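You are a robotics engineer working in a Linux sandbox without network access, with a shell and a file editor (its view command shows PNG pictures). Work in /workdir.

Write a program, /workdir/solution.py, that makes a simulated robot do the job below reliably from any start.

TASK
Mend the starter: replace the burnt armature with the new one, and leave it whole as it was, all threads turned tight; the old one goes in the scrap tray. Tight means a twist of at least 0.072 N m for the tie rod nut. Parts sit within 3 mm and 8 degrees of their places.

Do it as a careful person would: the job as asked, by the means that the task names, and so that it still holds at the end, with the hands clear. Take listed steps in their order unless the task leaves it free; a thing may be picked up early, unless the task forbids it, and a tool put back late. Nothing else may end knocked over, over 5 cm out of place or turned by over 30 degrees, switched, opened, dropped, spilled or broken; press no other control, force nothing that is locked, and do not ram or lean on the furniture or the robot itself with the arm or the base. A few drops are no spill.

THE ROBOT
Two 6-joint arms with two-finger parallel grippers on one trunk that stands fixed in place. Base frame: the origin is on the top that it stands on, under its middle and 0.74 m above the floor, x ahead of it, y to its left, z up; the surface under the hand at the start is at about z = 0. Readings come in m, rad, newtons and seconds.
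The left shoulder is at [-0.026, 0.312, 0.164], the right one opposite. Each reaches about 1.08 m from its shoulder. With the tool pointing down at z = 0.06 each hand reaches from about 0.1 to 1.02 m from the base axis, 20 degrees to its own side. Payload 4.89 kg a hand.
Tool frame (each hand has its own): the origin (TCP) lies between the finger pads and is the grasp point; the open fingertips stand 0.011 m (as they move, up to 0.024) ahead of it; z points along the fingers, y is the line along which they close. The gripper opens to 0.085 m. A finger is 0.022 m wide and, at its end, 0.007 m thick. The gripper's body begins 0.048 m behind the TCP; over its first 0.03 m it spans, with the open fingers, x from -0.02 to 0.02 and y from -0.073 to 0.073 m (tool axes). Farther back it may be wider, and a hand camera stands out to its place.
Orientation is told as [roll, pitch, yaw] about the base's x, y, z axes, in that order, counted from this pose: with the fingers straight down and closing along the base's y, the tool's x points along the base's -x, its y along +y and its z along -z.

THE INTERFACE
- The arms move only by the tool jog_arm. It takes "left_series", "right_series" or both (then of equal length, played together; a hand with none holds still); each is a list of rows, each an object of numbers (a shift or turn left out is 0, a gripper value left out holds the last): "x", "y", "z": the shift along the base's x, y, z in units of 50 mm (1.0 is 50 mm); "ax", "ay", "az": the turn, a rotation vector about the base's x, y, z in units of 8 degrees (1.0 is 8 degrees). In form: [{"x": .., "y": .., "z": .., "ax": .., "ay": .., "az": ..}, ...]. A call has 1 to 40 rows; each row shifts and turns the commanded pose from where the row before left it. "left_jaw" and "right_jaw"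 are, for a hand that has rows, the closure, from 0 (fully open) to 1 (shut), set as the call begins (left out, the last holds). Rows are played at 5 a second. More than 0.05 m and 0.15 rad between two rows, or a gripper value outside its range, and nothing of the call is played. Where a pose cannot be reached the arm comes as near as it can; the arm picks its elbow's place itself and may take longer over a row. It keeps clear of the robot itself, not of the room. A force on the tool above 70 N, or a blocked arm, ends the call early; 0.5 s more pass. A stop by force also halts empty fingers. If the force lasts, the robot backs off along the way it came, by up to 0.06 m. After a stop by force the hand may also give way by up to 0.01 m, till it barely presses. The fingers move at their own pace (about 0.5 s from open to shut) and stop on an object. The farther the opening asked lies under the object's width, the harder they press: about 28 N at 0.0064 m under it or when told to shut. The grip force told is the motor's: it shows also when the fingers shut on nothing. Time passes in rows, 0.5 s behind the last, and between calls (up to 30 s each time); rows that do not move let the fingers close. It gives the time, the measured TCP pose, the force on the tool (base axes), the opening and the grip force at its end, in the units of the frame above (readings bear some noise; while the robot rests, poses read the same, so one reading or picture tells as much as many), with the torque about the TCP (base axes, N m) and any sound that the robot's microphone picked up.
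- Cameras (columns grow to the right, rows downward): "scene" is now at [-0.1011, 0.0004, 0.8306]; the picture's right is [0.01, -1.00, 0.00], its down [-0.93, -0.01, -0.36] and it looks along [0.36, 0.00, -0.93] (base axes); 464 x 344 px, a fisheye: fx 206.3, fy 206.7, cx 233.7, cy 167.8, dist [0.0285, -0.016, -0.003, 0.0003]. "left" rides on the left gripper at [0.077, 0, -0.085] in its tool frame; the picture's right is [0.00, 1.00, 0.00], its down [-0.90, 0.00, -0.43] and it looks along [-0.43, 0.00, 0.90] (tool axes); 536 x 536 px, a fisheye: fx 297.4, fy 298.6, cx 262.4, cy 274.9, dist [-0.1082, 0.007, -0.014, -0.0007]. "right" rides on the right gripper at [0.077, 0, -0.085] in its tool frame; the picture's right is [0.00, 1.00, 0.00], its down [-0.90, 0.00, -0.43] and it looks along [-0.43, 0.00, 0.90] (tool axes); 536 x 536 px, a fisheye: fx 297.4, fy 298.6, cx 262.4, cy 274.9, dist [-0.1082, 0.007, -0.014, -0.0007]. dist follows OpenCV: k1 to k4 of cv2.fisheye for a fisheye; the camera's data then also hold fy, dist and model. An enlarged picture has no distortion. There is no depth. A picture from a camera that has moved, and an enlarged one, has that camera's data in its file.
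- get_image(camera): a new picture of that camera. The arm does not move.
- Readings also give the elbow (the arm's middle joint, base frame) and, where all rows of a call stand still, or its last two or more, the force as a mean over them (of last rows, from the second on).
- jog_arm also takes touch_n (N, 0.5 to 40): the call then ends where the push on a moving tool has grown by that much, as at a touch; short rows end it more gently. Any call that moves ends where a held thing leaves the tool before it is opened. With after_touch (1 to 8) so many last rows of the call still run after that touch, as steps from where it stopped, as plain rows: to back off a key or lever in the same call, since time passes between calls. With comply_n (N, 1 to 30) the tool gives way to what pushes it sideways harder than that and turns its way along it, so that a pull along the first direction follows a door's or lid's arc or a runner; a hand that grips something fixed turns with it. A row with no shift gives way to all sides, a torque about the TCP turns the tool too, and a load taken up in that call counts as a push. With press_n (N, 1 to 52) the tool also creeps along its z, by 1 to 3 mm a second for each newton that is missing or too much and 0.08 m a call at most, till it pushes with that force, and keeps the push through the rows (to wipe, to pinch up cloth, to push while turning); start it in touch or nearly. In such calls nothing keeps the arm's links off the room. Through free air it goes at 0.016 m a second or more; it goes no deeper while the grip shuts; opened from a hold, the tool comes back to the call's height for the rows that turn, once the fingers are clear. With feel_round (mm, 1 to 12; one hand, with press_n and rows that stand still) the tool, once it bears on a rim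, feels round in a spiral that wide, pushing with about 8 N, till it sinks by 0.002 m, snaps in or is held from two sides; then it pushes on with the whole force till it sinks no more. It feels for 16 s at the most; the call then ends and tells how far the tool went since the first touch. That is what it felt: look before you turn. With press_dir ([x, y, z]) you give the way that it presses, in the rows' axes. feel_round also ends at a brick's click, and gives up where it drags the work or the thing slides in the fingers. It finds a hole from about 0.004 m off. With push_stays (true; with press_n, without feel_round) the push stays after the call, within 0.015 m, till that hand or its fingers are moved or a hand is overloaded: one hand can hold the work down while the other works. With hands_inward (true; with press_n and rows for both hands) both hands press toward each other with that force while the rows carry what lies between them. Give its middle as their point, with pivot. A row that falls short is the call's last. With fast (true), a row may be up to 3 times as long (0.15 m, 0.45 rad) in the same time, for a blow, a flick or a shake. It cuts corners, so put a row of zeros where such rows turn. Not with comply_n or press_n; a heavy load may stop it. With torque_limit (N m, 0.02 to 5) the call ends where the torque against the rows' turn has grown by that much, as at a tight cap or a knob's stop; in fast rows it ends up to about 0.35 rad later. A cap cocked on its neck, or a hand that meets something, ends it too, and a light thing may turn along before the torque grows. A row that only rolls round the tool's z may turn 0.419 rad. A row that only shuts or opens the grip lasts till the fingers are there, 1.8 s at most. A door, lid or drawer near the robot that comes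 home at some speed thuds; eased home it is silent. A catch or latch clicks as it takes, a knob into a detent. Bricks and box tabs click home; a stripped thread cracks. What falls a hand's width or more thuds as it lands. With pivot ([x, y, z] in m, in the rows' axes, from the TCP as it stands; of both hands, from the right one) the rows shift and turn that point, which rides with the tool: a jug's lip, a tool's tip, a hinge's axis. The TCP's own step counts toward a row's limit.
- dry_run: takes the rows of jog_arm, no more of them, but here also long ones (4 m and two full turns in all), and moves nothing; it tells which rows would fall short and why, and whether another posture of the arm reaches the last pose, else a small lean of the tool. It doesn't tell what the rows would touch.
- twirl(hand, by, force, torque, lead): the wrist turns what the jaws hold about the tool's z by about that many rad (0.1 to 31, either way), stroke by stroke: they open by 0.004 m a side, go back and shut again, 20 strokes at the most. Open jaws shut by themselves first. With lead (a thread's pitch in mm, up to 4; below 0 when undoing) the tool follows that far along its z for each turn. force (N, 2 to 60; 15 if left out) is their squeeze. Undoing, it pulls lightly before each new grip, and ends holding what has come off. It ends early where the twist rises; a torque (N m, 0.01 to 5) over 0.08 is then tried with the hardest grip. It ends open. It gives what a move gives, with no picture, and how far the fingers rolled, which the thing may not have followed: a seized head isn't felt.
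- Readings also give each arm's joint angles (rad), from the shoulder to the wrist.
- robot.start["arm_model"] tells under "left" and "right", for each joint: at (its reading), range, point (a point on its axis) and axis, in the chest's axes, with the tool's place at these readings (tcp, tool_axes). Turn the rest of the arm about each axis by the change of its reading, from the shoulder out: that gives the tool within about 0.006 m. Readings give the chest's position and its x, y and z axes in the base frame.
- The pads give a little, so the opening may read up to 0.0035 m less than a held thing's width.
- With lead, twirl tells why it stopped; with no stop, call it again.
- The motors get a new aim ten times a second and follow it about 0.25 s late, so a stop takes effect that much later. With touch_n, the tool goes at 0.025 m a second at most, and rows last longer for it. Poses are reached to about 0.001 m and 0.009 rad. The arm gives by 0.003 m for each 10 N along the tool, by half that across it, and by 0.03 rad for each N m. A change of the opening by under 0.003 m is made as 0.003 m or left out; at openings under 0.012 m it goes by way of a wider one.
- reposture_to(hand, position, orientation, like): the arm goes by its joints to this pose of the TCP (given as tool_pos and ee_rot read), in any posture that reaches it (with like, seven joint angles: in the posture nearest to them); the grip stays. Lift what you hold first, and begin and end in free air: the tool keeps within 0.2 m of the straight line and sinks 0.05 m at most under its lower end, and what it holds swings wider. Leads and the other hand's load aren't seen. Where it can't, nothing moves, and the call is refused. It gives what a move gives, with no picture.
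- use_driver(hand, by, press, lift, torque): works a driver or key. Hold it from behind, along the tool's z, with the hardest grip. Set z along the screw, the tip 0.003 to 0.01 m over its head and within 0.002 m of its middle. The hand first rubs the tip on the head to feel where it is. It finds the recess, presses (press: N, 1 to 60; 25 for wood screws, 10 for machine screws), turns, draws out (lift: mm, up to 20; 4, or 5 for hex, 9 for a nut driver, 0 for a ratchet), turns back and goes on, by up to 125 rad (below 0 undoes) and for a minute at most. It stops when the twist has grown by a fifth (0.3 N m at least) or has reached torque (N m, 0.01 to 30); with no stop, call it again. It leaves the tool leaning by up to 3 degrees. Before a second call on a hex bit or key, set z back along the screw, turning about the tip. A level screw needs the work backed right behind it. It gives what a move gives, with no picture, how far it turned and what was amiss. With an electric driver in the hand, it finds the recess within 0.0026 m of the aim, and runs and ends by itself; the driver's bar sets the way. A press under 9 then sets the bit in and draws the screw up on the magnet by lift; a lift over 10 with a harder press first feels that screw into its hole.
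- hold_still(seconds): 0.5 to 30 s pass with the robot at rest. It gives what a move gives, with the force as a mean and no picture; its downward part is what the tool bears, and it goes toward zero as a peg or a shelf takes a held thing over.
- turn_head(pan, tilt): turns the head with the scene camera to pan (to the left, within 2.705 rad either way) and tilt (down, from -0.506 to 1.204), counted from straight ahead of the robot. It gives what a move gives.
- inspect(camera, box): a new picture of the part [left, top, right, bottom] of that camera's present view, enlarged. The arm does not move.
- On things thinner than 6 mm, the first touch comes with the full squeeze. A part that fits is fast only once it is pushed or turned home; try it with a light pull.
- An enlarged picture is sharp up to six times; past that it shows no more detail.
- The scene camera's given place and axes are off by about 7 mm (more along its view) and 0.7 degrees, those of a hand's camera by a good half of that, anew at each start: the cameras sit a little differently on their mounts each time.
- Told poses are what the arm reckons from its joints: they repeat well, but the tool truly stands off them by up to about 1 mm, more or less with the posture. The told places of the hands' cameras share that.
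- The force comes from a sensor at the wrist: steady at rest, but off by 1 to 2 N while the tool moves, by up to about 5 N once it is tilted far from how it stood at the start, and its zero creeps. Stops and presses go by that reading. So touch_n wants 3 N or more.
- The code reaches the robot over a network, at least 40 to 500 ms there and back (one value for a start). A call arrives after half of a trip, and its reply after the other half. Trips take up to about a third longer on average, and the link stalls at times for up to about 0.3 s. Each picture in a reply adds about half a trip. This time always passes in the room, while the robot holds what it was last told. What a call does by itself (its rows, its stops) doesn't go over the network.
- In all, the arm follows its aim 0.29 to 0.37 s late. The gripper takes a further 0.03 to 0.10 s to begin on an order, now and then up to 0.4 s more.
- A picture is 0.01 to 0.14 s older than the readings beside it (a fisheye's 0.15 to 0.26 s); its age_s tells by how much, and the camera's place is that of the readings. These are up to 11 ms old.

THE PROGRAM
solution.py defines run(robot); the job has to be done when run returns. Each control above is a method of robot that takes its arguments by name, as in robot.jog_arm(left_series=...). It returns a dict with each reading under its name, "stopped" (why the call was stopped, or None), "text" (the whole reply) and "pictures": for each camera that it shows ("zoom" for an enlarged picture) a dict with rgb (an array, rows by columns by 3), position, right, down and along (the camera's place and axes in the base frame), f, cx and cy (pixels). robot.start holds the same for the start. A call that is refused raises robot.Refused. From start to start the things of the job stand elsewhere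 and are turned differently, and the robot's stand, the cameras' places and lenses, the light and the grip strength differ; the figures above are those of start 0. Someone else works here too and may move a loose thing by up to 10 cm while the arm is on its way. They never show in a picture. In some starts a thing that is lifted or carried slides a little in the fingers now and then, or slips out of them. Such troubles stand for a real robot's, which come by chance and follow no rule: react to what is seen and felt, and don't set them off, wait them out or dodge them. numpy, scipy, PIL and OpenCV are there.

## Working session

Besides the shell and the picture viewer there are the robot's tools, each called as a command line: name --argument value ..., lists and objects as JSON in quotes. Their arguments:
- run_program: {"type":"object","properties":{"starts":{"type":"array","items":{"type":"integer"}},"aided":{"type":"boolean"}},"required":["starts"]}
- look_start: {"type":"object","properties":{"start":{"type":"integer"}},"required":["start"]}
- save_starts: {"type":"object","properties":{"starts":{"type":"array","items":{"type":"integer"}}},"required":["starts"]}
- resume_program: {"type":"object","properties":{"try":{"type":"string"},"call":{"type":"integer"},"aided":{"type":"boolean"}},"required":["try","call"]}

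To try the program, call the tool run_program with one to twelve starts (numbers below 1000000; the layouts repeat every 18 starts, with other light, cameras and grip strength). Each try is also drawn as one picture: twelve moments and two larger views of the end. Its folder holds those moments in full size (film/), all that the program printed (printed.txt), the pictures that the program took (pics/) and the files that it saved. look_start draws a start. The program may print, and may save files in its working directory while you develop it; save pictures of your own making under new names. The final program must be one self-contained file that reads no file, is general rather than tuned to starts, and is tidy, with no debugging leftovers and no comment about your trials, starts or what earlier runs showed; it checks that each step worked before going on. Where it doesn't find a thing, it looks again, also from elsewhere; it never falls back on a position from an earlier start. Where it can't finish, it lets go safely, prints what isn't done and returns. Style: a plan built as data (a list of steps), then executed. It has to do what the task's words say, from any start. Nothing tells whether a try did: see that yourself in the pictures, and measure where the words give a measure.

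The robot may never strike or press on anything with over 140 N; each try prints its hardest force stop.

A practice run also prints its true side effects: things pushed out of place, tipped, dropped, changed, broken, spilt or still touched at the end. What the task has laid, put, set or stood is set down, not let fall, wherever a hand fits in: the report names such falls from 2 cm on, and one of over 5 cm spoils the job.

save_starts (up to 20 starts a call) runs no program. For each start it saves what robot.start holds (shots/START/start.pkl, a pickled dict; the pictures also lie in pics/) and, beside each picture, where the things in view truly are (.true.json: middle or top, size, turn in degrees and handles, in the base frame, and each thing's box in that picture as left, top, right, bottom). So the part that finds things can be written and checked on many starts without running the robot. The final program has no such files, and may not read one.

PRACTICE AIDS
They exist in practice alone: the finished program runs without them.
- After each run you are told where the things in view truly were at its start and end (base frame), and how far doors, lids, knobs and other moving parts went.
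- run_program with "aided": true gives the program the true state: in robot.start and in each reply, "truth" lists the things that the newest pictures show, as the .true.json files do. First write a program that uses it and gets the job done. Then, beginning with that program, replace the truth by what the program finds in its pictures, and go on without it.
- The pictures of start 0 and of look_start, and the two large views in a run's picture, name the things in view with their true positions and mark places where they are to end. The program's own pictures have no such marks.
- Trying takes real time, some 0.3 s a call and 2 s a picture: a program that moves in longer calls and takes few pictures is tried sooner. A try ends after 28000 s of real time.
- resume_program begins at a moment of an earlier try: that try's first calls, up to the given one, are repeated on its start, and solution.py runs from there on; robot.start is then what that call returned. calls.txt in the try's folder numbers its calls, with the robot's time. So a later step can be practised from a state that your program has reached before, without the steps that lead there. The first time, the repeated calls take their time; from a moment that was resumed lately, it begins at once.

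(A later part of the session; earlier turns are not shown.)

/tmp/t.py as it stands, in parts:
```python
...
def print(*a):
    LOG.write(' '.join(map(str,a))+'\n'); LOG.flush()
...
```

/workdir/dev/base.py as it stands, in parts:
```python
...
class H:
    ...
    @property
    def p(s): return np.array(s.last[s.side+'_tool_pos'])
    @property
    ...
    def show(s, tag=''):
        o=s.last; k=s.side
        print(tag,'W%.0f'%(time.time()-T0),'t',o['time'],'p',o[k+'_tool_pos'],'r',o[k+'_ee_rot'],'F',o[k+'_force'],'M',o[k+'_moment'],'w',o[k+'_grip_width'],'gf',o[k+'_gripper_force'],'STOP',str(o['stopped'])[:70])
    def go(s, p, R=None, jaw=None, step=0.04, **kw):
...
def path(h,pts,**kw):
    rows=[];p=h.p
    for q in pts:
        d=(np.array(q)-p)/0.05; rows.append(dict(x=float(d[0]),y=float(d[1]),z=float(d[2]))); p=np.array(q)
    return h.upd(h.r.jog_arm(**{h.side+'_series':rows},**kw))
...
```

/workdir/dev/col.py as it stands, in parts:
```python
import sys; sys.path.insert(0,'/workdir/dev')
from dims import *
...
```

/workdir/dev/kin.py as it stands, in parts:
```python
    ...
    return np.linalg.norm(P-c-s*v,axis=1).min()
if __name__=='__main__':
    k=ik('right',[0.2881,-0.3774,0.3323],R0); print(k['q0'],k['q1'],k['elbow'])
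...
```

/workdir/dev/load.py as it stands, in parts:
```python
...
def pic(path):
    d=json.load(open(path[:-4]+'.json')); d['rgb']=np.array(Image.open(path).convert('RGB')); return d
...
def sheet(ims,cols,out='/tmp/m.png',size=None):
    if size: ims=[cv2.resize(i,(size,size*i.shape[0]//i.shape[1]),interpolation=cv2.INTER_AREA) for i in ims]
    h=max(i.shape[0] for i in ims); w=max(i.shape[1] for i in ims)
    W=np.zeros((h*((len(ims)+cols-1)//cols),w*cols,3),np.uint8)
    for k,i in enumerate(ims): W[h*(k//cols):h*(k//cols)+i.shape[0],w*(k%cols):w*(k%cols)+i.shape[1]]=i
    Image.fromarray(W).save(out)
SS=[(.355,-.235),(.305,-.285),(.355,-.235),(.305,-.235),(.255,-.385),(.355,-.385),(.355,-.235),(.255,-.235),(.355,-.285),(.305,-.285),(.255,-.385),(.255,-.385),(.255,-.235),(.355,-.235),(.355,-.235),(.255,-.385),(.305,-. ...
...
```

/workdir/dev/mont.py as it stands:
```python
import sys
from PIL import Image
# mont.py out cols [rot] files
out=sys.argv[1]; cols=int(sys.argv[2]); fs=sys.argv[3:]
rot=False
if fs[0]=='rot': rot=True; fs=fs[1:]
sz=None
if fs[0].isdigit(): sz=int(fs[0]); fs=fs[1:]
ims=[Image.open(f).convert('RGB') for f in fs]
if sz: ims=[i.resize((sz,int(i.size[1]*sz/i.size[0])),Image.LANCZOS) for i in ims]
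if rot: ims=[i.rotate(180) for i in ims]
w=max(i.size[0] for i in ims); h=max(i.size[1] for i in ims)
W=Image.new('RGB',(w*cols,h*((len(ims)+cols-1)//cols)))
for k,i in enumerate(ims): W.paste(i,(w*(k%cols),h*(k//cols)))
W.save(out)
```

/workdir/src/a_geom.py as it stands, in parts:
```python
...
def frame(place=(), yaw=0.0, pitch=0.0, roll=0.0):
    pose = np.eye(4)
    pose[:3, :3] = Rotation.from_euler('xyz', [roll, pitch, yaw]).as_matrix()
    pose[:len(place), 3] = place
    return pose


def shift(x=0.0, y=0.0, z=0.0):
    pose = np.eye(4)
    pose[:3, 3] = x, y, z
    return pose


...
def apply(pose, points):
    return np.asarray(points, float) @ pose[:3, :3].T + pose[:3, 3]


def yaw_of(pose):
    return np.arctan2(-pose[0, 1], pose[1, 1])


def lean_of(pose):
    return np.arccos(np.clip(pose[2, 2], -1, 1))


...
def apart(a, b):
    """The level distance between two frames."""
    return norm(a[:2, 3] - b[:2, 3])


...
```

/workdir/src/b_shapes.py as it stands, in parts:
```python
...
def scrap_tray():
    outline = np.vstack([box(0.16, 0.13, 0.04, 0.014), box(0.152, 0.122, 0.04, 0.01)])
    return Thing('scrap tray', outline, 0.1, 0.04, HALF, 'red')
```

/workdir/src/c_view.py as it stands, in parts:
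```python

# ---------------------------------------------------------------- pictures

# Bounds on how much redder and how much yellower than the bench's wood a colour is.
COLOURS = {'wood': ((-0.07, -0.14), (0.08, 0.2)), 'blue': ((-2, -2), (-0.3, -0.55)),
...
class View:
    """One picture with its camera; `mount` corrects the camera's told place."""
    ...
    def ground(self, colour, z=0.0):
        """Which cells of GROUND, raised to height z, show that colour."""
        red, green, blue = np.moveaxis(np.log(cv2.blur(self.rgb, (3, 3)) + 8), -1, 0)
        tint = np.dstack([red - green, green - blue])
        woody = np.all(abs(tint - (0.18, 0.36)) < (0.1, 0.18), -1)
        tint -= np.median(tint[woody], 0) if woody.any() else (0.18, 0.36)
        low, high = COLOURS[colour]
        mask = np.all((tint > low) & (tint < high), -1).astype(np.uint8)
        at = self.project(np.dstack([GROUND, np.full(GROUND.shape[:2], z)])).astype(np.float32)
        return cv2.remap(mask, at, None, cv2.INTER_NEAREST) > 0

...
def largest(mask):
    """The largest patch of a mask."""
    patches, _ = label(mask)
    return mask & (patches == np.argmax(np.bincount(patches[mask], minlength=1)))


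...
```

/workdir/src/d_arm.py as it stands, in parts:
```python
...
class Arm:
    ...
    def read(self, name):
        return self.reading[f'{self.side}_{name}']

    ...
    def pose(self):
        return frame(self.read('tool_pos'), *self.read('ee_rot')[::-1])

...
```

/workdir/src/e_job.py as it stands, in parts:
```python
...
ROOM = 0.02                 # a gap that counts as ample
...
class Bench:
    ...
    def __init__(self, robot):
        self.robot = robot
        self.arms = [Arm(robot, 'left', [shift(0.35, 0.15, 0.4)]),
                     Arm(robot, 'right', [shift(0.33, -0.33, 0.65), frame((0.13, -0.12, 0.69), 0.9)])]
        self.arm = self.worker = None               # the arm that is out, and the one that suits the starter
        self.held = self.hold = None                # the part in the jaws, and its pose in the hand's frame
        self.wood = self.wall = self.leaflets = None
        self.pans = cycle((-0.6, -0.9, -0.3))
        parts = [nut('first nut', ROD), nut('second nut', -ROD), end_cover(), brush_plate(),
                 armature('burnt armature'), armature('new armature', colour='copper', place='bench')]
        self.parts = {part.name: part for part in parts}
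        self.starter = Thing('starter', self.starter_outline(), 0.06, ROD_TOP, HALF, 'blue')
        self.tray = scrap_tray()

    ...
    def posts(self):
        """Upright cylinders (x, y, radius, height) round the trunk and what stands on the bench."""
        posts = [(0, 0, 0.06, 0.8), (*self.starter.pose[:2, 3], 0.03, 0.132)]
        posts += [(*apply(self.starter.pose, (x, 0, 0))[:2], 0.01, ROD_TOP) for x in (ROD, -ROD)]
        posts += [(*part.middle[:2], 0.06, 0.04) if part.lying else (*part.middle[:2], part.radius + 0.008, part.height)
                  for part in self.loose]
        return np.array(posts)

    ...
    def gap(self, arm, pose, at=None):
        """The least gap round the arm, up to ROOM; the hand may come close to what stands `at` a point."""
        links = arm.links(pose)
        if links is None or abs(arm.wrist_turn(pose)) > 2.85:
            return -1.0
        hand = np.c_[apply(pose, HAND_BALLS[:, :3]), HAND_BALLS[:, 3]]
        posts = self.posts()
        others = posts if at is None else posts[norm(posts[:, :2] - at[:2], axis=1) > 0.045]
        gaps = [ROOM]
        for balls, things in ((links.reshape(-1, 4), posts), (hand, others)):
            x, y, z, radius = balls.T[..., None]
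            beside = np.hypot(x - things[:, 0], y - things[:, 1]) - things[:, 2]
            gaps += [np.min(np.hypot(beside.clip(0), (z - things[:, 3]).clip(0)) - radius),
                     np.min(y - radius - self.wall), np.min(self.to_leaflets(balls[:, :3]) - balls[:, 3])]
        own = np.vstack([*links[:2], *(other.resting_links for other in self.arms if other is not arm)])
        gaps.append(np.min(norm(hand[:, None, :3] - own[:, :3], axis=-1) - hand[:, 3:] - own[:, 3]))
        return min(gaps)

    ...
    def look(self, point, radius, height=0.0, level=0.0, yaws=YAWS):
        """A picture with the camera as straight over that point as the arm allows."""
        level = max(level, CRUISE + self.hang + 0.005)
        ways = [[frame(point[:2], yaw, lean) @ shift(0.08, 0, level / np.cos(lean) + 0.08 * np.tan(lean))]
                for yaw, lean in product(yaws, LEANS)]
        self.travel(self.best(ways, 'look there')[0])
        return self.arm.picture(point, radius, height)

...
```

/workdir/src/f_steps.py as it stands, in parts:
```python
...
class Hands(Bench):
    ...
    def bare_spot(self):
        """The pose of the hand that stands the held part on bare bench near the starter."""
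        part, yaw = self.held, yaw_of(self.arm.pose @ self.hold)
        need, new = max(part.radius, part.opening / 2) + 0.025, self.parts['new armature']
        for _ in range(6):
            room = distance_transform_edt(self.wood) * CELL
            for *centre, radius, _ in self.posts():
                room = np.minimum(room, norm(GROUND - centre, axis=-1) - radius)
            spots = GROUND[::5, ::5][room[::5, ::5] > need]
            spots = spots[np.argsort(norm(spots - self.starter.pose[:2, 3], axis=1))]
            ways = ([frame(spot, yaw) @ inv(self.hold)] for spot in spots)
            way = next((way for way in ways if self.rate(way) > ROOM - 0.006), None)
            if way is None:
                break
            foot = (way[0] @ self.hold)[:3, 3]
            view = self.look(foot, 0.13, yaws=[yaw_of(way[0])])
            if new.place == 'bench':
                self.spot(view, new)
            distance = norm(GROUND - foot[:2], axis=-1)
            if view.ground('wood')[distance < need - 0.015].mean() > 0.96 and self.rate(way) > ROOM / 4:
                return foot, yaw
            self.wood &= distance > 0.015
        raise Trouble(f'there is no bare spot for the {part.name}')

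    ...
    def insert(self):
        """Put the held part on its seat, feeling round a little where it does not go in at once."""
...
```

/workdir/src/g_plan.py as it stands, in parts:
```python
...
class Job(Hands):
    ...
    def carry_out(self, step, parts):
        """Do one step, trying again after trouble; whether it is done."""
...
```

```bash
cd /workdir && cat > dev/mock.py <<'EOF'
import sys,pickle,time; sys.path.insert(0,'/workdir/dev')
import load as L
from load import *
def things(k):
    T={}
    for f in glob.glob(f'/workdir/shots/{k}/pics/*.true.json'):
        for t in json.load(open(f))['things']: T.setdefault(t['name'],t)
    return T
class Mock:
    class Refused(Exception): pass
    def __init__(s,k,moveA=(0,0),moveT=(0,0)):
        s.start=pickle.load(open(f'/workdir/shots/{k}/start.pkl','rb')); s.r=dict(s.start); s.t=0; s.k=k
        T=things(k); s.T=T; S=SS[k]
        s.S=frame(S,-QUARTER)
        t=T.get('scrap tray'); s.tray=frame(np.add(t['centre'][:2],moveT),np.radians(t['yaw'])) if t else frame((S[0]+.05,S[1]-.18),QUARTER)
        a=T.get('new armature'); s.miss=[n for n in('scrap tray','new armature','starter motor leaflet') if n not in T]
        if a is None: a=dict(centre=[S[0]-.1,S[1]+.05,.054],tilt=0)
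        c=np.add(a['centre'],(*moveA,0))
        s.A=frame((*c[:2],c[2]-.054)) if a['tilt']<45 else frame(c,HALF,QUARTER)@shift(z=-.054)
        s.pose={sd:frame(s.start[sd+'_tool_pos']) for sd in('left','right')}; s.log=[]
    def reply(s,st=None):
        for sd,p in s.pose.items():
            s.r[sd+'_tool_pos']=p[:3,3].copy(); s.r[sd+'_ee_rot']=Rotation.from_matrix(p[:3,:3]).as_euler('xyz')
        s.r['stopped']=st; s.t+=.8; return dict(s.r)
    def jog_arm(s,touch_n=None,**k):
        sd='left' if 'left_series' in k else 'right'; j=s.job; rows=k[sd+'_series']; assert 1<=len(rows)<=40
        if sd+'_jaw' in k:
            w=(1-k[sd+'_jaw'])*.085; assert 0<=k[sd+'_jaw']<=1
            if w==0: s.r[sd+'_grip_width']=s.target.width; s.r[sd+'_gripper_force']=28
            else: s.r[sd+'_grip_width']=w; s.r[sd+'_gripper_force']=0; s.r[sd+'_moment']=[0,0,0]
        for r in rows:
            d=np.array([r.get(a,0) for a in 'xyz'])*.05; w=np.array([r.get('a'+a,0) for a in 'xyz'])*np.radians(8)
            assert norm(d)<=.05 and norm(w)<=.15,(d,w)
            p=s.pose[sd].copy(); p[:3,3]+=d; p[:3,:3]=Rotation.from_rotvec(w).as_matrix()@p[:3,:3]; s.t+=max(.2,norm(d)/.025 if touch_n else 0)
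            if w[2]<-.05 and s.r[sd+'_gripper_force']>5: s.r[sd+'_moment']=[0,0,s.r[sd+'_moment'][2]+.03]
            if touch_n and touch_n<15 and j.held and d[2]<0:
                f=p@j.hold; h=j.held
                sup=h.seat[2,3]+h.rise if apart(f,j.starter.pose@h.seat)<.004 else 0.004 if apart(f,s.tray)<.08 else 0
                if f[2,3]<sup: return s.reply('touch')
            s.pose[sd]=p
            arm=[a for a in j.arms if a.side==sd][0]
            if j.wall is not None and j.leaflets is not None and p[2,3]<.39:
                g=j.gap(arm,p,p[:3,3]-.02*p[:3,2])
                if g<0.002: s.log.append((s.step,sd,round(g,3),p[:3,3].round(3)))
        return s.reply()
    def hold_still(s,seconds): s.t+=seconds-.5; return s.reply()
    def turn_head(s,**k): return s.reply()
    def twirl(s,hand,by,**k):
        s.t+=200
        if by<0: s.r[hand+'_grip_width']=.012; s.r[hand+'_gripper_force']=20
        return s.reply('x')
    def get_image(s,camera): return {'pictures':{'scene':s.start['pictures']['scene']}}
    def inspect(s,camera,box):
        assert 0<=box[0]<box[2]<=535 and 0<=box[1]<box[3]<=535,box
        return {'pictures':{'zoom':s.start['pictures'][camera]}}
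def rect(c,size,yaw): return np.all(abs((GROUND-c[:2])@frame(yaw=np.radians(yaw))[:2,:2])<np.array(size[:2])/2,-1)
def trial(k,**kw):
    m=Mock(k,**kw); j=m.job=Job(m); S=SS[k]; m.r['left_moment']=m.r['right_moment']=[0,0,0]
    def search(view,outline,poses,*a):
        if outline is j.starter.outline: return m.S@frame(yaw=HALF),.6
        if outline is j.tray.outline: return m.tray,.6
        p=[p for p in j.parts.values() if p.outline is outline][0]; m.target=p
        if p is j.held: return j.arm.pose@j.hold,.6
        if p.name=='new armature' and not getattr(m,'taken',0): return m.A,.6
        return p.pose,.6
    def patch(v,c,z): return {'blue':m.S[:2,3],'red':m.tray[:2,3],'copper':apply(m.A,UP*.054)[:2] if not getattr(m,'taken',0) else None}[c]
    lf=m.T.get('starter motor leaflet') or dict(centre=[S[0]+.29,S[1]-.03,0],size=[.42,.193],yaw=90)
    def ground(v,c,z=0):
        leaf=rect(lf['centre'],lf['size'],lf['yaw'])
        if c=='pale': return leaf
        if c=='red': return leaf&False
        return ~(leaf|rect(m.tray[:3,3],(.17,.15),np.degrees(yaw_of(m.tray)))|rect(m.S[:3,3],(.128,.104),90)|rect(m.S[:3,3]+(.04,-.05,0),(.12,.1),90)|rect(m.S[:3,3]+(.085,.195,0),(.128,.062),90)|(GROUND[...,1]>S[1]+.31)|(GROUND[...,1]<S[1]-.33)|(norm(GROUND-(.06,-.42),axis=-1)<.13)|(GROUND[...,0]<.06))
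    L.search=search; L.refine=lambda v,o,p,*a,**k:p; View.patch=patch; View.ground=ground
    cal=Job.calibrate
    g=j.grip_on
    def grip_on(p): m.target=p; r=g(p); m.leans.append(round(np.degrees(lean_of(r)))); return r
    j.grip_on=grip_on; m.leans=[]
    rel=j.release
    def release(pl):
        if j.held.name=='new armature': m.taken=1
        rel(pl)
    j.release=release
    def calibrate(): j.arm.mount=np.zeros(6); j.look(j.starter.middle,.12,level=.27)
    j.calibrate=calibrate
    t0=time.time(); ok=True; spots=[]
    for step,*names in PLAN:
        m.step=(step,*names)
        if not j.carry_out(step,[j.parts[n] for n in names]): ok=False; break
        if step=='remove': spots.append(tuple((j.parts[names[0]].pose[:2,3]-S).round(2).tolist()))
    worst={}
    for st,sd,gg,p in m.log:
        if st not in worst or gg<worst[st][1]: worst[st]=(sd,gg,p)
    print(k,'OK' if ok else f'FAIL {m.step}',j.worker.side,'sim %.0f cpu %.0f'%(m.t,time.time()-t0),'lean',max(m.leans,default=0),spots,m.miss or '',worst or '',flush=True)
if __name__=='__main__':
    for k in (map(int,sys.argv[1:]) if sys.argv[1:] else range(18)): trial(k)
EOF
python3 dev/mock.py 0
```

```text
0 OK left sim 1302 cpu 5 lean 10 [(-0.09, 0.07), (0.01, 0.13), (-0.09, 0.17), (0.12, 0.07)]  
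```

```bash
cd /workdir && (OMP_NUM_THREADS=1 python3 dev/mock.py 1 2 3 4 5 6 7 8 > /tmp/a.txt 2>&1 & OMP_NUM_THREADS=1 python3 dev/mock.py 9 10 11 12 13 14 15 16 17 > /tmp/b.txt 2>&1; wait); cat /tmp/a.txt /tmp/b.txt | cut -c1-400
```

```text
remove: there is no bare spot for the brush plate
remove: there is no bare spot for the brush plate
remove: there is no bare spot for the brush plate
remove: there is no bare spot for the brush plate
remove: there is no bare spot for the brush plate
remove: there is no bare spot for the brush plate
1 FAIL ('remove', 'brush plate') right sim 538 cpu 2 lean 0 [(0.1, 0.06), (-0.01, 0.12), (-0.1, 0.16)]  
2 OK left sim 1302 cpu 5 lean 0 [(-0.09, 0.01), (0.01, 0.13), (-0.12, 0.11), (-0.19, 0.01)]  
3 OK left sim 1312 cpu 5 lean 0 [(-0.1, 0.01), (0.14, 0.01), (-0.14, 0.23), (-0.12, 0.09)]  
remove: the right arm has no room to take the second nut
remove: the left arm has no room to take the second nut
remove: the right arm has no room to take the second nut
remove: the left arm has no room to take the second nut
remove: the right arm has no room to take the second nut
remove: the left arm has no room to take the second nut
4 FAIL ('remove', 'second nut') right sim 332 cpu 1 lean 0 [(-0.02, 0.14)]  
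5 OK right sim 1299 cpu 6 lean 0 [(0.01, 0.12), (-0.07, 0.1), (-0.05, 0.2), (-0.19, 0.2)] ['starter motor leaflet'] 
6 OK left sim 1304 cpu 5 lean 0 [(-0.09, 0.01), (0.15, 0.01), (-0.18, 0.07), (-0.01, 0.23)]  
remove: there is no bare spot for the brush plate
remove: there is no bare spot for the brush plate
remove: there is no bare spot for the brush plate
remove: there is no bare spot for the brush plate
remove: there is no bare spot for the brush plate
remove: there is no bare spot for the brush plate
7 FAIL ('remove', 'brush plate') left sim 544 cpu 3 lean 0 [(0.01, 0.13), (-0.08, 0.11), (-0.05, 0.21)]  
8 OK right sim 1303 cpu 5 lean 20 [(-0.09, 0.06), (0.11, 0.06), (-0.13, 0.16), (-0.01, 0.24)]  
remove: there is no bare spot for the brush plate
remove: there is no bare spot for the brush plate
remove: there is no bare spot for the brush plate
remove: there is no bare spot for the brush plate
remove: there is no bare spot for the brush plate
remove: there is no bare spot for the brush plate
9 FAIL ('remove', 'brush plate') right sim 538 cpu 2 lean 0 [(-0.01, 0.12), (-0.08, 0.1), (-0.06, 0.2)] ['scrap tray'] 
remove: the right arm has no room to take the second nut
remove: the left arm has no room to take the second nut
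remove: the right arm has no room to take the second nut
remove: the left arm has no room to take the second nut
remove: the right arm has no room to take the second nut
remove: the left arm has no room to take the second nut
10 FAIL ('remove', 'second nut') right sim 332 cpu 1 lean 0 [(0.15, -0.0)]  
remove: the right arm has no room to take the second nut
remove: the left arm has no room to take the second nut
remove: the right arm has no room to take the second nut
remove: the left arm has no room to take the second nut
remove: the right arm has no room to take the second nut
remove: the left arm has no room to take the second nut
11 FAIL ('remove', 'second nut') right sim 331 cpu 1 lean 0 [(0.01, 0.14)]  
scrap: the left arm has no room to reach into the tray
12 OK left sim 1368 cpu 7 lean 20 [(0.01, 0.13), (0.15, 0.01), (-0.08, 0.19), (0.16, -0.13)]  
13 OK left sim 1302 cpu 5 lean 0 [(-0.09, 0.01), (-0.09, 0.09), (-0.19, 0.01), (-0.12, 0.17)]  
14 OK left sim 1312 cpu 5 lean 0 [(0.01, 0.13), (-0.05, 0.13), (-0.18, 0.11), (-0.01, 0.21)]  
remove: the right arm has no room to take the second nut
remove: the left arm has no room to take the second nut
remove: the right arm has no room to take the second nut
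remove: the left arm has no room to take the second nut
remove: the right arm has no room to take the second nut
remove: the left arm has no room to take the second nut
15 FAIL ('remove', 'second nut') right sim 331 cpu 1 lean 0 [(0.01, 0.14)]  
16 OK right sim 1323 cpu 6 lean 0 [(0.14, 0.01), (0.14, -0.07), (-0.06, 0.21), (0.2, 0.25)] ['starter motor leaflet'] {('run_down', 'first nut'): ('right', np.float64(0.001), array([ 0.3 , -0.47,  0.19]))}
17 OK left sim 1304 cpu 5 lean 0 [(-0.1, 0.01), (0.01, 0.13), (-0.1, 0.13), (-0.02, 0.23)]  
```

```bash
cd /workdir && cat > /tmp/t1.py <<'EOF'
import sys; sys.path.insert(0,'/workdir/dev')
from mock import *
for k in (1,4,5,7,12,16):
    m=Mock(k); j=Job(m); S=SS[k]; j.starter.pose=frame(S,QUARTER); j.parts['new armature'].pose=m.A; j.wall=S[1]-.33
    lf=m.T.get('starter motor leaflet'); print(k,S,m.A[:2,3],lf and (lf['centre'],lf['size'],lf['yaw']))
    j.leaflets=np.array([(S[0]+.18,y) for y in np.arange(S[1]-.25,S[1]+.18,.012)])
    work = [j.starter.pose @ shift(x, 0, z) for x, z in ((ROD, 0.15), (-ROD, 0.15), (ROD, 0.19), (-ROD, 0.19),(0, 0.118), (0, 0.27))]
    for a in j.arms: print('  ',a.side,[[round(j.gap(a,p@frame(yaw=t),p[:3,3])*1000) for t in (0,HALF)] for p in work])
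EOF
python3 /tmp/t1.py; cat dev/kin.py | head -60
```

```text
1 (0.305, -0.285) [ 0.47 -0.04] ([0.585, -0.309, 0.133], [0.42, 0.193, 0.265], -89.0)
   left [[20, 20], [-3, -3], [20, 20], [-1, -1], [12, 12], [20, 20]]
   right [[20, 20], [20, 20], [20, 20], [20, 20], [20, 20], [20, 20]]
4 (0.255, -0.385) [ 0.32 -0.21] ([0.524, -0.307, 0.133], [0.42, 0.193, 0.265], -92.0)
   left [[-18, -18], [-55, -55], [-15, -15], [-55, -55], [-41, -41], [-43, -43]]
   right [[20, 20], [-9, -9], [20, 20], [-9, -9], [20, 20], [20, 20]]
5 (0.355, -0.385) [ 0.46 -0.31] None
   left [[-2, -2], [-1000, -1000], [-2, -2], [-1000, -1000], [-9, -9], [-1000, -1000]]
   right [[20, 20], [20, 20], [20, 20], [20, 20], [20, 20], [20, 20]]
7 (0.255, -0.235) [ 0.14 -0.24] ([0.532, -0.254, 0.133], [0.42, 0.193, 0.265], -88.0)
   left [[20, 20], [20, 20], [20, 20], [20, 20], [20, 20], [20, 20]]
   right [[10, 10], [20, 20], [4, 4], [20, 20], [20, 20], [20, 20]]
12 (0.255, -0.235) [ 0.12 -0.17] ([0.537, -0.103, 0.133], [0.42, 0.193, 0.265], -90.0)
   left [[20, 20], [20, 20], [20, 20], [20, 20], [20, 20], [20, 20]]
   right [[10, 10], [20, 20], [4, 4], [20, 20], [20, 20], [20, 20]]
16 (0.305, -0.435) [ 0.31 -0.31] None
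   left [[-30, -30], [-1000, -1000], [-30, -30], [-1000, -1000], [-32, -32], [-1000, -1000]]
   right [[20, 20], [11, 11], [20, 20], [6, 6], [20, 20], [20, 20]]
import sys; sys.path.insert(0,'/workdir/dev')
from base import *
def ik(side,p,R,flip=False):
    """mirror left to right; returns dict of points"""
    p=np.array(p,float); m=1 if side=='right' else -1
    M=np.diag([1,m,1.]); p=M@p; z=M@R[:,2]; xcam=M@R[:,0]; yy=M@R[:,1]
    B=np.array([0.06,-0.42,0.164])
    w3=p-0.242*0-0.242*z   # wrist 2/3 crossing
    d=w3-B; r=np.hypot(d[0],d[1])
    if r<0.136: return None
    q0=np.arctan2(d[1],d[0])-np.arcsin(0.134/r)
    u=np.array([np.cos(q0),np.sin(q0),0]); n=np.array([-np.sin(q0),np.cos(q0),0])
    a=np.cross(n,z); a/=np.linalg.norm(a)
    a=-a if not flip else a   # direction from w2 to w3
    w2=w3-0.1*a
    rho=(w2-B)@u; h=w2[2]-B[2]; D=np.hypot(rho,h)
    if D>0.8169 or D<0.118: return None
    e=np.arctan2(h,rho)+np.arccos((0.425**2+D*D-0.392**2)/(2*0.425*D))
    E=B+0.425*(np.cos(e)*u+np.sin(e)*np.array([0,0,1]))
    w1=w2-0.127*n
    caps=dict(sh=(B+0.038*n,B+0.158*n,0.06),up=(B+0.138*n,E+0.138*n,0.05),el=(E+0.0*n,E+0.147*n,0.06),fo=(E+0.007*n,w1,0.04),w1=(w1-0.02*n,w2,0.042),w2=(w2-0.01*a,w3+0.01*a,0.042),w3=(w3-0.02*z,p-0.08*z,0.042),cam=(p-0.1*z+0.04*xcam,p-0.1*z+0.08*xcam,0.025),gr=(p-0.05*z-0.05*yy,p-0.05*z+0.05*yy,0.022))
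    return dict(q0=q0,q1=np.pi/2-e,D=D,caps={k:(M@a_,M@b_,r_) for k,(a_,b_,r_) in caps.items()},elbow=M@(E+0.007*n))
def segd(a,b,c,d):
    t=np.linspace(0,1,25)[:,None]; P=a+t*(b-a); v=d-c
    s=np.clip((P-c)@v/max(v@v,1e-9),0,1)[:,None]
    return np.linalg.norm(P-c-s*v,axis=1).min()
if __name__=='__main__':
    k=ik('right',[0.2881,-0.3774,0.3323],R0); print(k['q0'],k['q1'],k['elbow'])
    k=ik('left',[0.3889, -0.0158, 0.3839],R0); print(k['q0'],k['q1'],k['elbow'])
    k=ik('right',[0.3052, -0.2516, 0.2502],rot_of([-0.007, -0.555, -0.024])); print(k['q0'],k['q1'],k['elbow'],k['caps'])
    for s in range(18):
        T={}
        for c in ['scene','left','right']:
            for t in json.load(open(f'shots/{s}/pics/000_{c}.true.json'))['things']: T[t['name']]=t
        S=np.array(T['end cover']['centre']) if 'end cover' in T else np.array([0.305,-0.435,0]); S[2]=0
        A=np.array(T['new armature']['centre']);A[2]=0
        tr=np.array(T['scrap tray']['centre']) if 'scrap tray' in T else S+[0.03,-0.18,0]; tr[2]=0
        obs={'S':(S,S+[0,0,0.10],0.035),'S2':(S+[0,-0.039,0.13],S+[0,0.039,0.13],0.012),'S3':(S+[-0.02,0,0.122],S+[0.02,0,0.122],0.012),'A':(A,A+[0,0,0.1],0.015)}
        print('--',s,S[:2],A[:2])
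        for nm,p in [('nutL',S+[0,0.039,0.153]),('nutR',S+[0,-0.039,0.153]),('ctr',S+[0,0,0.11]),('hi',S+[0,0,0.24]),('tray',tr+[0,0,0.11]),('arm',A+[0,0,0.11])]:
            row=f'{nm:5s}'
            for side,flip in [('right',False),('right',True),('left',False)]:
                k=ik(side,p,R0,flip)
                if k is None: row+=' |'+'unreach'.ljust(36); continue
                C=k['caps']
                wall=min(min(a[1],b[1])-r-(S[1]-0.31) for a,b,r in C.values())
                ob=min((segd(C[c][0],C[c][1],o[0],o[1])-C[c][2]-o[2],c+on) for c in ['sh','up','fo','w1','w2'] for on,o in obs.items())
                sf=min(segd(*C[c][:2],*C[e][:2])-C[c][2]-C[e][2] for c in ['sh','up'] for e in ['cam','gr','w3'])
                row+=f" |q0{k['q0']:5.2f} w{wall*1000:4.0f} o{ob[0]*1000:4.0f}{ob[1]:5s} s{sf*1000:4.0f}    "
            print(row)
```

```bash
cd /workdir && ls runs/010_start4/film; python3 dev/mont.py /tmp/m.png 3 520 $(ls runs/010_start4/film/* | sed -n '3p;6p;9p') runs/010_start4/pics/006_scene.png runs/010_start4/pics/007_zoom.png runs/010_start16/pics/007_zoom.png
```

```text
00_0s.png
01_5s.png
02_9s.png
03_21s.png
04_27s.png
05_33s.png
06_39s.png
07_45s.png
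08_51s.png
09_61s.png
10_69s.png
11_72s.png
```

View /tmp/m.png

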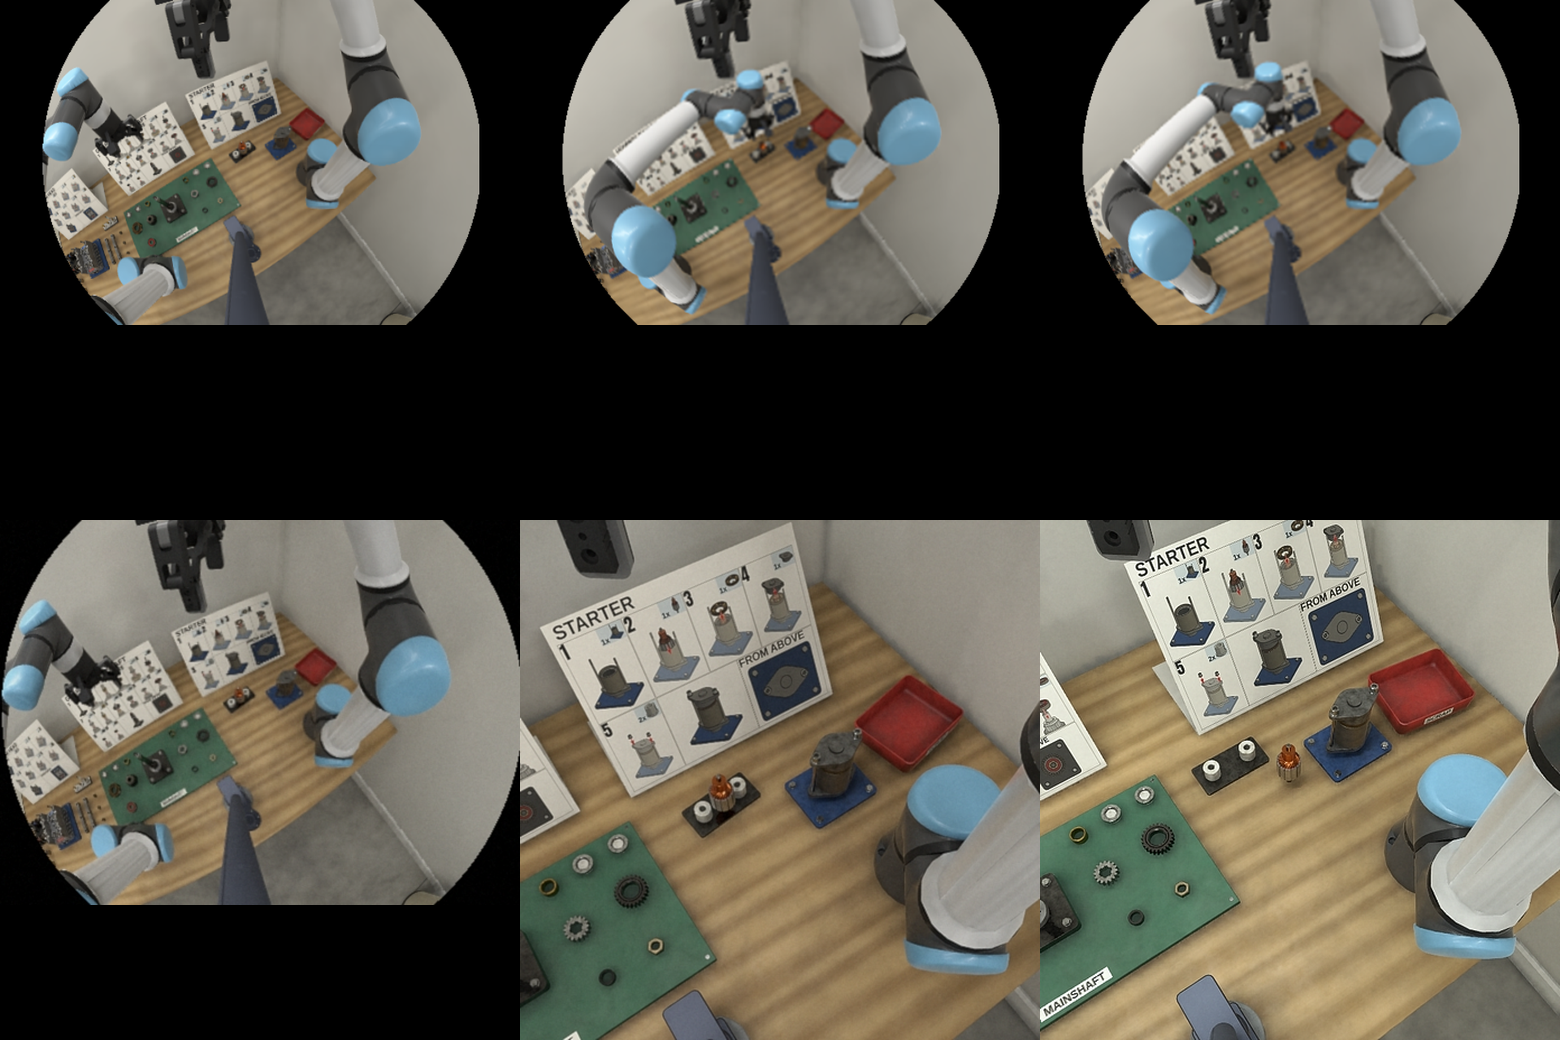

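```bash
cd /workdir && python3 - <<'EOF'
def sub(f,a,b):
    s=open(f).read(); assert s.count(a)==1,(f,a,s.count(a)); open(f,'w').write(s.replace(a,b))
sub('src/e_job.py','round the trunk and what stands on the bench','round what stands on the bench')
sub('src/e_job.py','[(0, 0, 0.06, 0.8), (*self.starter','[(*self.starter')
sub('src/f_steps.py','part.opening / 2) + 0.025,','part.opening / 2) + 0.018,')
sub('src/f_steps.py','distance < need - 0.015','distance < need - 0.01')
sub('dev/mock.py',"    def ground(v,c,z=0):\n","    ov=glob.glob(f'/workdir/runs/010_start{k}/pics/007_zoom.png')+glob.glob(f'/workdir/runs/010_start{k+18}/pics/007_zoom.png')\n    def ground(v,c,z=0):\n        if ov and c in('wood','pale'): return G0(View(pic(ov[0])),c) if m.step==('survey',) else np.ones(GROUND.shape[:2],bool)\n")
sub('dev/mock.py',"def rect(","G0=View.ground\ndef rect(")
sub('dev/mock.py',"j.worker.side,","j.worker.side,'real' if ov else 'synth','wall %.2f front %.2f'%(j.wall-S[1],j.leaflets[:,0].min()-S[0]),")
EOF
cat > /tmp/runmock.sh <<'EOF'
cd /workdir; (OMP_NUM_THREADS=1 python3 dev/mock.py 0 1 2 3 4 5 6 7 8 > /tmp/a.txt 2>&1 & OMP_NUM_THREADS=1 python3 dev/mock.py 9 10 11 12 13 14 15 16 17 > /tmp/b.txt 2>&1; wait); cat /tmp/a.txt /tmp/b.txt | uniq | cut -c1-330
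EOF
bash /tmp/runmock.sh
```

```text
Traceback (most recent call last):
  File "/workdir/dev/mock.py", line 98, in <module>
    for k in (map(int,sys.argv[1:]) if sys.argv[1:] else range(18)): trial(k)
                                                                     ~~~~~^^^
  File "/workdir/dev/mock.py", line 91, in trial
    if not j.carry_out(step,[j.parts[n] for n in names]): ok=False; break
           ~~~~~~~~~~~^^^^^^^^^^^^^^^^^^^^^^^^^^^^^^^^^^
  File "sol", line 1066, in carry_out
  File "sol", line 1022, in tighten
  File "sol", line 782, in sight
  File "sol", line 608, in travel
  File "sol", line 476, in go
  File "sol", line 470, in move
  File "sol", line 399, in do
  File "/workdir/dev/mock.py", line 43, in jog_arm
    g=j.gap(arm,p,p[:3,3]-.02*p[:3,2])
  File "sol", line 577, in gap
ValueError: zero-size array to reduction operation minimum which has no identity
scrap: the left arm has no room to reach into the tray
scrap: the right arm has no room to take the burnt armature
scrap: the left arm has no room to reach into the tray
fit: the left arm has no room to take the new armature
fit: the right arm has no room to take the new armature
fit: the left arm has no room to take the new armature
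fit: the right arm has no room to take the new armature
fit: the left arm has no room to take the new armature
fit: the right arm has no room to take the new armature
9 FAIL ('fit', 'new armature') left real wall -0.29 front 0.00 sim 840 cpu 8 lean 0 [(-0.1, -0.04), (-0.01, 0.12), (-0.14, 0.04), (-0.08, 0.14)] ['scrap tray'] 
Traceback (most recent call last):
  File "/workdir/dev/mock.py", line 98, in <module>
    for k in (map(int,sys.argv[1:]) if sys.argv[1:] else range(18)): trial(k)
                                                                     ~~~~~^^^
  File "/workdir/dev/mock.py", line 91, in trial
    if not j.carry_out(step,[j.parts[n] for n in names]): ok=False; break
           ~~~~~~~~~~~^^^^^^^^^^^^^^^^^^^^^^^^^^^^^^^^^^
  File "sol", line 1066, in carry_out
  File "sol", line 1010, in run_down
  File "sol", line 779, in sight
  File "sol", line 707, in find
  File "sol", line 640, in look
  File "sol", line 608, in travel
  File "sol", line 476, in go
  File "sol", line 470, in move
  File "sol", line 399, in do
  File "/workdir/dev/mock.py", line 43, in jog_arm
    g=j.gap(arm,p,p[:3,3]-.02*p[:3,2])
  File "sol", line 577, in gap
ValueError: zero-size array to reduction operation minimum which has no identity
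```

```bash
cd /workdir && python3 - <<'EOF'
def sub(f,a,b):
    s=open(f).read(); assert s.count(a)==1,(f,a,s.count(a)); open(f,'w').write(s.replace(a,b))
sub('src/e_job.py','.clip(0)) - radius),','.clip(0)) - radius, initial=ROOM),')
EOF
cat > /tmp/t2.py <<'EOF'
import sys; sys.path.insert(0,'/workdir/dev')
from load import *
ims=[]
for k in (1,4,5,7,8,12,16,20,21,24,27,28):
    v=View(pic(f'/workdir/runs/010_start{k}/pics/007_zoom.png')); S=SS[k%18]
    w=largest(v.ground('wood')); p=v.ground('pale'); wall=GROUND[w][:,1].min()
    im=np.zeros((*w.shape,3),np.uint8); im[w]=(200,170,110); im[p]=(255,255,255); im[abs(GROUND[...,1]-wall-.04)<.002]=(255,0,0); im[abs(GROUND[...,0]-S[0])<.002]=(255,0,0)
    ims.append(np.ascontiguousarray(im[::-1,::-1])); print(k,round(wall-S[1],3),end='; ')
sheet(ims,4,size=330)
EOF
python3 /tmp/t2.py
```

```text
1 -0.305; 4 -0.313; 5 -0.309; 7 -0.307; 8 -0.309; 12 -0.315; 16 -0.311; 20 -0.295; 21 -0.303; 24 -0.315; 27 -0.289; 28 -0.305; 
```

View /tmp/m.png

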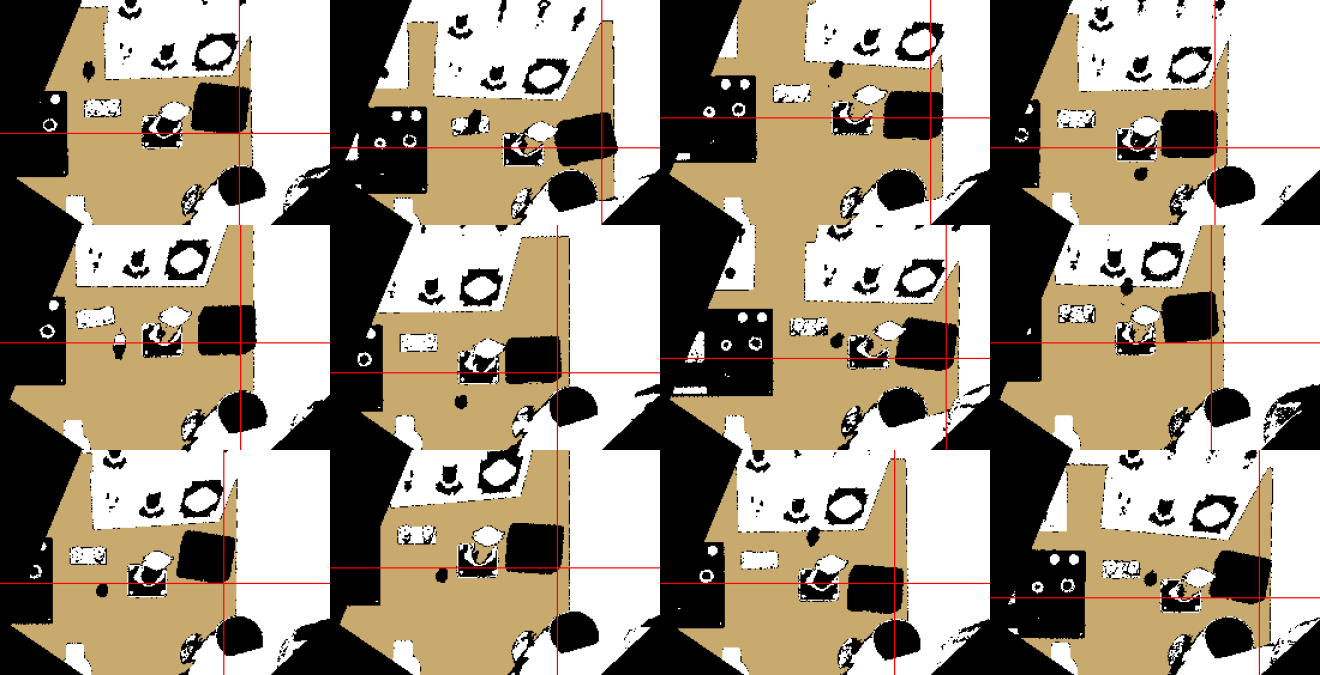

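```bash
cd /workdir && python3 - <<'EOF'
def sub(f,a,b):
    s=open(f).read(); assert s.count(a)==1,(f,a,s.count(a)); open(f,'w').write(s.replace(a,b))
s=open('src/c_view.py').read()
a=s.index('# Bounds on how much'); b=s.index('CELL =')
s=s[:a]+'''# Bounds on how much redder, yellower and brighter than the bench's wood a colour is, on a log scale.
COLOURS = {'wood': ((-0.07, -0.14, -9), (0.08, 0.2, 9)),
           'blue': ((-9, -9, -9), (-0.3, -0.55, 9)),
           'red': ((0.55, -0.8, -9), (9, -0.1, 9)),
           'copper': ((0.2, 0, -9), (1, 1.5, 9)),
           'pale': ((-0.3, -0.6, 0), (-0.09, -0.2, 9))}
WOOD = np.array([0.18, 0.36, 4.9])
'''+s[b:]
open('src/c_view.py','w').write(s)
sub('src/c_view.py','''        tint = np.dstack([red - green, green - blue])
        woody = np.all(abs(tint - (0.18, 0.36)) < (0.1, 0.18), -1)
        tint -= np.median(tint[woody], 0) if woody.any() else (0.18, 0.36)
''','''        tint = np.dstack([red - green, green - blue, green])
        woody = np.all(abs(tint - WOOD) < (0.1, 0.18, 9), -1)
        tint -= np.median(tint[woody], 0) if woody.any() else WOOD
''')
EOF
python3 /tmp/t2.py; bash /tmp/runmock.sh
```

```text
1 -0.305; 4 -0.313; 5 -0.309; 7 -0.307; 8 -0.309; 12 -0.315; 16 -0.311; 20 -0.295; 21 -0.303; 24 -0.315; 27 -0.289; 28 -0.305; 0 OK left synth wall -0.33 front 0.18 sim 1294 cpu 6 lean 0 [(0.01, 0.11), (-0.07, 0.09), (-0.15, 0.03), (0.11, 0.07)]  {('scrap', 'burnt armature'): ('left', -1.0, array([ 0.34, -0.38,  0.27]))}
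1 OK left real wall -0.30 front 0.18 sim 1301 cpu 6 lean 0 [(0.04, 0.1), (-0.04, 0.1), (-0.12, -0.0), (0.12, 0.06)]  {('scrap', 'burnt armature'): ('left', -1.0, array([ 0.3 , -0.4 ,  0.27]))}
2 OK left real wall -0.29 front 0.19 sim 1284 cpu 5 lean 0 [(-0.05, 0.09), (0.03, 0.11), (-0.12, 0.03), (-0.09, -0.09)]  
3 OK left real wall -0.30 front 0.18 sim 1306 cpu 6 lean 0 [(-0.08, -0.07), (0.08, 0.09), (-0.12, 0.01), (-0.04, -0.15)]  {('scrap', 'burnt armature'): ('left', -1.0, array([ 0.32, -0.37,  0.27]))}
remove: there is no bare spot for the brush plate
4 FAIL ('remove', 'brush plate') left real wall -0.31 front 0.16 sim 543 cpu 2 lean 0 [(-0.08, 0.1), (0.12, -0.0), (-0.05, 0.2)]  
5 OK right real wall -0.31 front 0.17 sim 1301 cpu 5 lean 0 [(-0.05, 0.1), (0.01, 0.14), (-0.12, 0.16), (-0.01, 0.24)] ['starter motor leaflet'] 
6 OK left real wall -0.31 front 0.21 sim 1292 cpu 5 lean 0 [(-0.09, -0.05), (0.05, 0.11), (-0.15, 0.01), (-0.07, -0.13)]  
7 OK left real wall -0.31 front 0.19 sim 1290 cpu 5 lean 0 [(0.01, 0.11), (-0.08, 0.09), (-0.04, 0.19), (0.12, 0.07)]  {('scrap', 'burnt armature'): ('left', -1.0, array([ 0.21, -0.4 ,  0.27]))}
8 OK left real wall -0.31 front 0.19 sim 1317 cpu 6 lean 0 [(-0.09, 0.06), (-0.07, -0.08), (-0.13, -0.02), (0.12, 0.06)]  {('scrap', 'burnt armature'): ('left', -1.0, array([ 0.3 , -0.41,  0.27]))}
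9 OK left real wall -0.29 front 0.17 sim 1292 cpu 6 lean 0 [(-0.1, -0.04), (-0.01, 0.12), (-0.14, 0.04), (-0.08, 0.14)] ['scrap tray'] {('scrap', 'burnt armature'): ('left', -1.0, array([ 0.28, -0.39,  0.27]))}
10 OK left real wall -0.30 front 0.20 sim 1305 cpu 6 lean 0 [(-0.08, 0.1), (0.12, -0.0), (-0.05, 0.2), (-0.18, 0.28)]  
remove: there is no bare spot for the end cover
11 FAIL ('remove', 'end cover') left synth wall -0.33 front 0.18 sim 507 cpu 2 lean 0 [(0.03, 0.12), (-0.08, 0.1)]  
12 OK left real wall -0.31 front 0.21 sim 1291 cpu 6 lean 0 [(0.01, 0.11), (0.1, 0.05), (-0.12, -0.07), (-0.05, 0.15)]  {('scrap', 'burnt armature'): ('left', -1.0, array([ 0.2 , -0.4 ,  0.27]))}
13 OK left synth wall -0.33 front 0.17 sim 1291 cpu 5 lean 0 [(-0.09, -0.05), (0.11, 0.05), (-0.13, 0.03), (-0.07, -0.13)]  
14 OK left synth wall -0.33 front 0.16 sim 1291 cpu 5 lean 0 [(0.01, 0.11), (0.09, 0.09), (-0.09, 0.13), (-0.09, -0.13)]  
15 OK left synth wall -0.33 front 0.19 sim 1314 cpu 5 lean 10 [(0.03, 0.12), (-0.08, 0.1), (-0.04, 0.18), (-0.12, 0.26)]  
16 OK right real wall -0.31 front 0.19 sim 1311 cpu 5 lean 0 [(0.12, 0.03), (0.12, 0.09), (-0.06, 0.21), (-0.18, 0.27)] ['starter motor leaflet'] 
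17 OK left synth wall -0.33 front 0.20 sim 1287 cpu 7 lean 0 [(0.01, 0.11), (-0.1, -0.05), (-0.12, 0.09), (0.1, 0.07)]  
```

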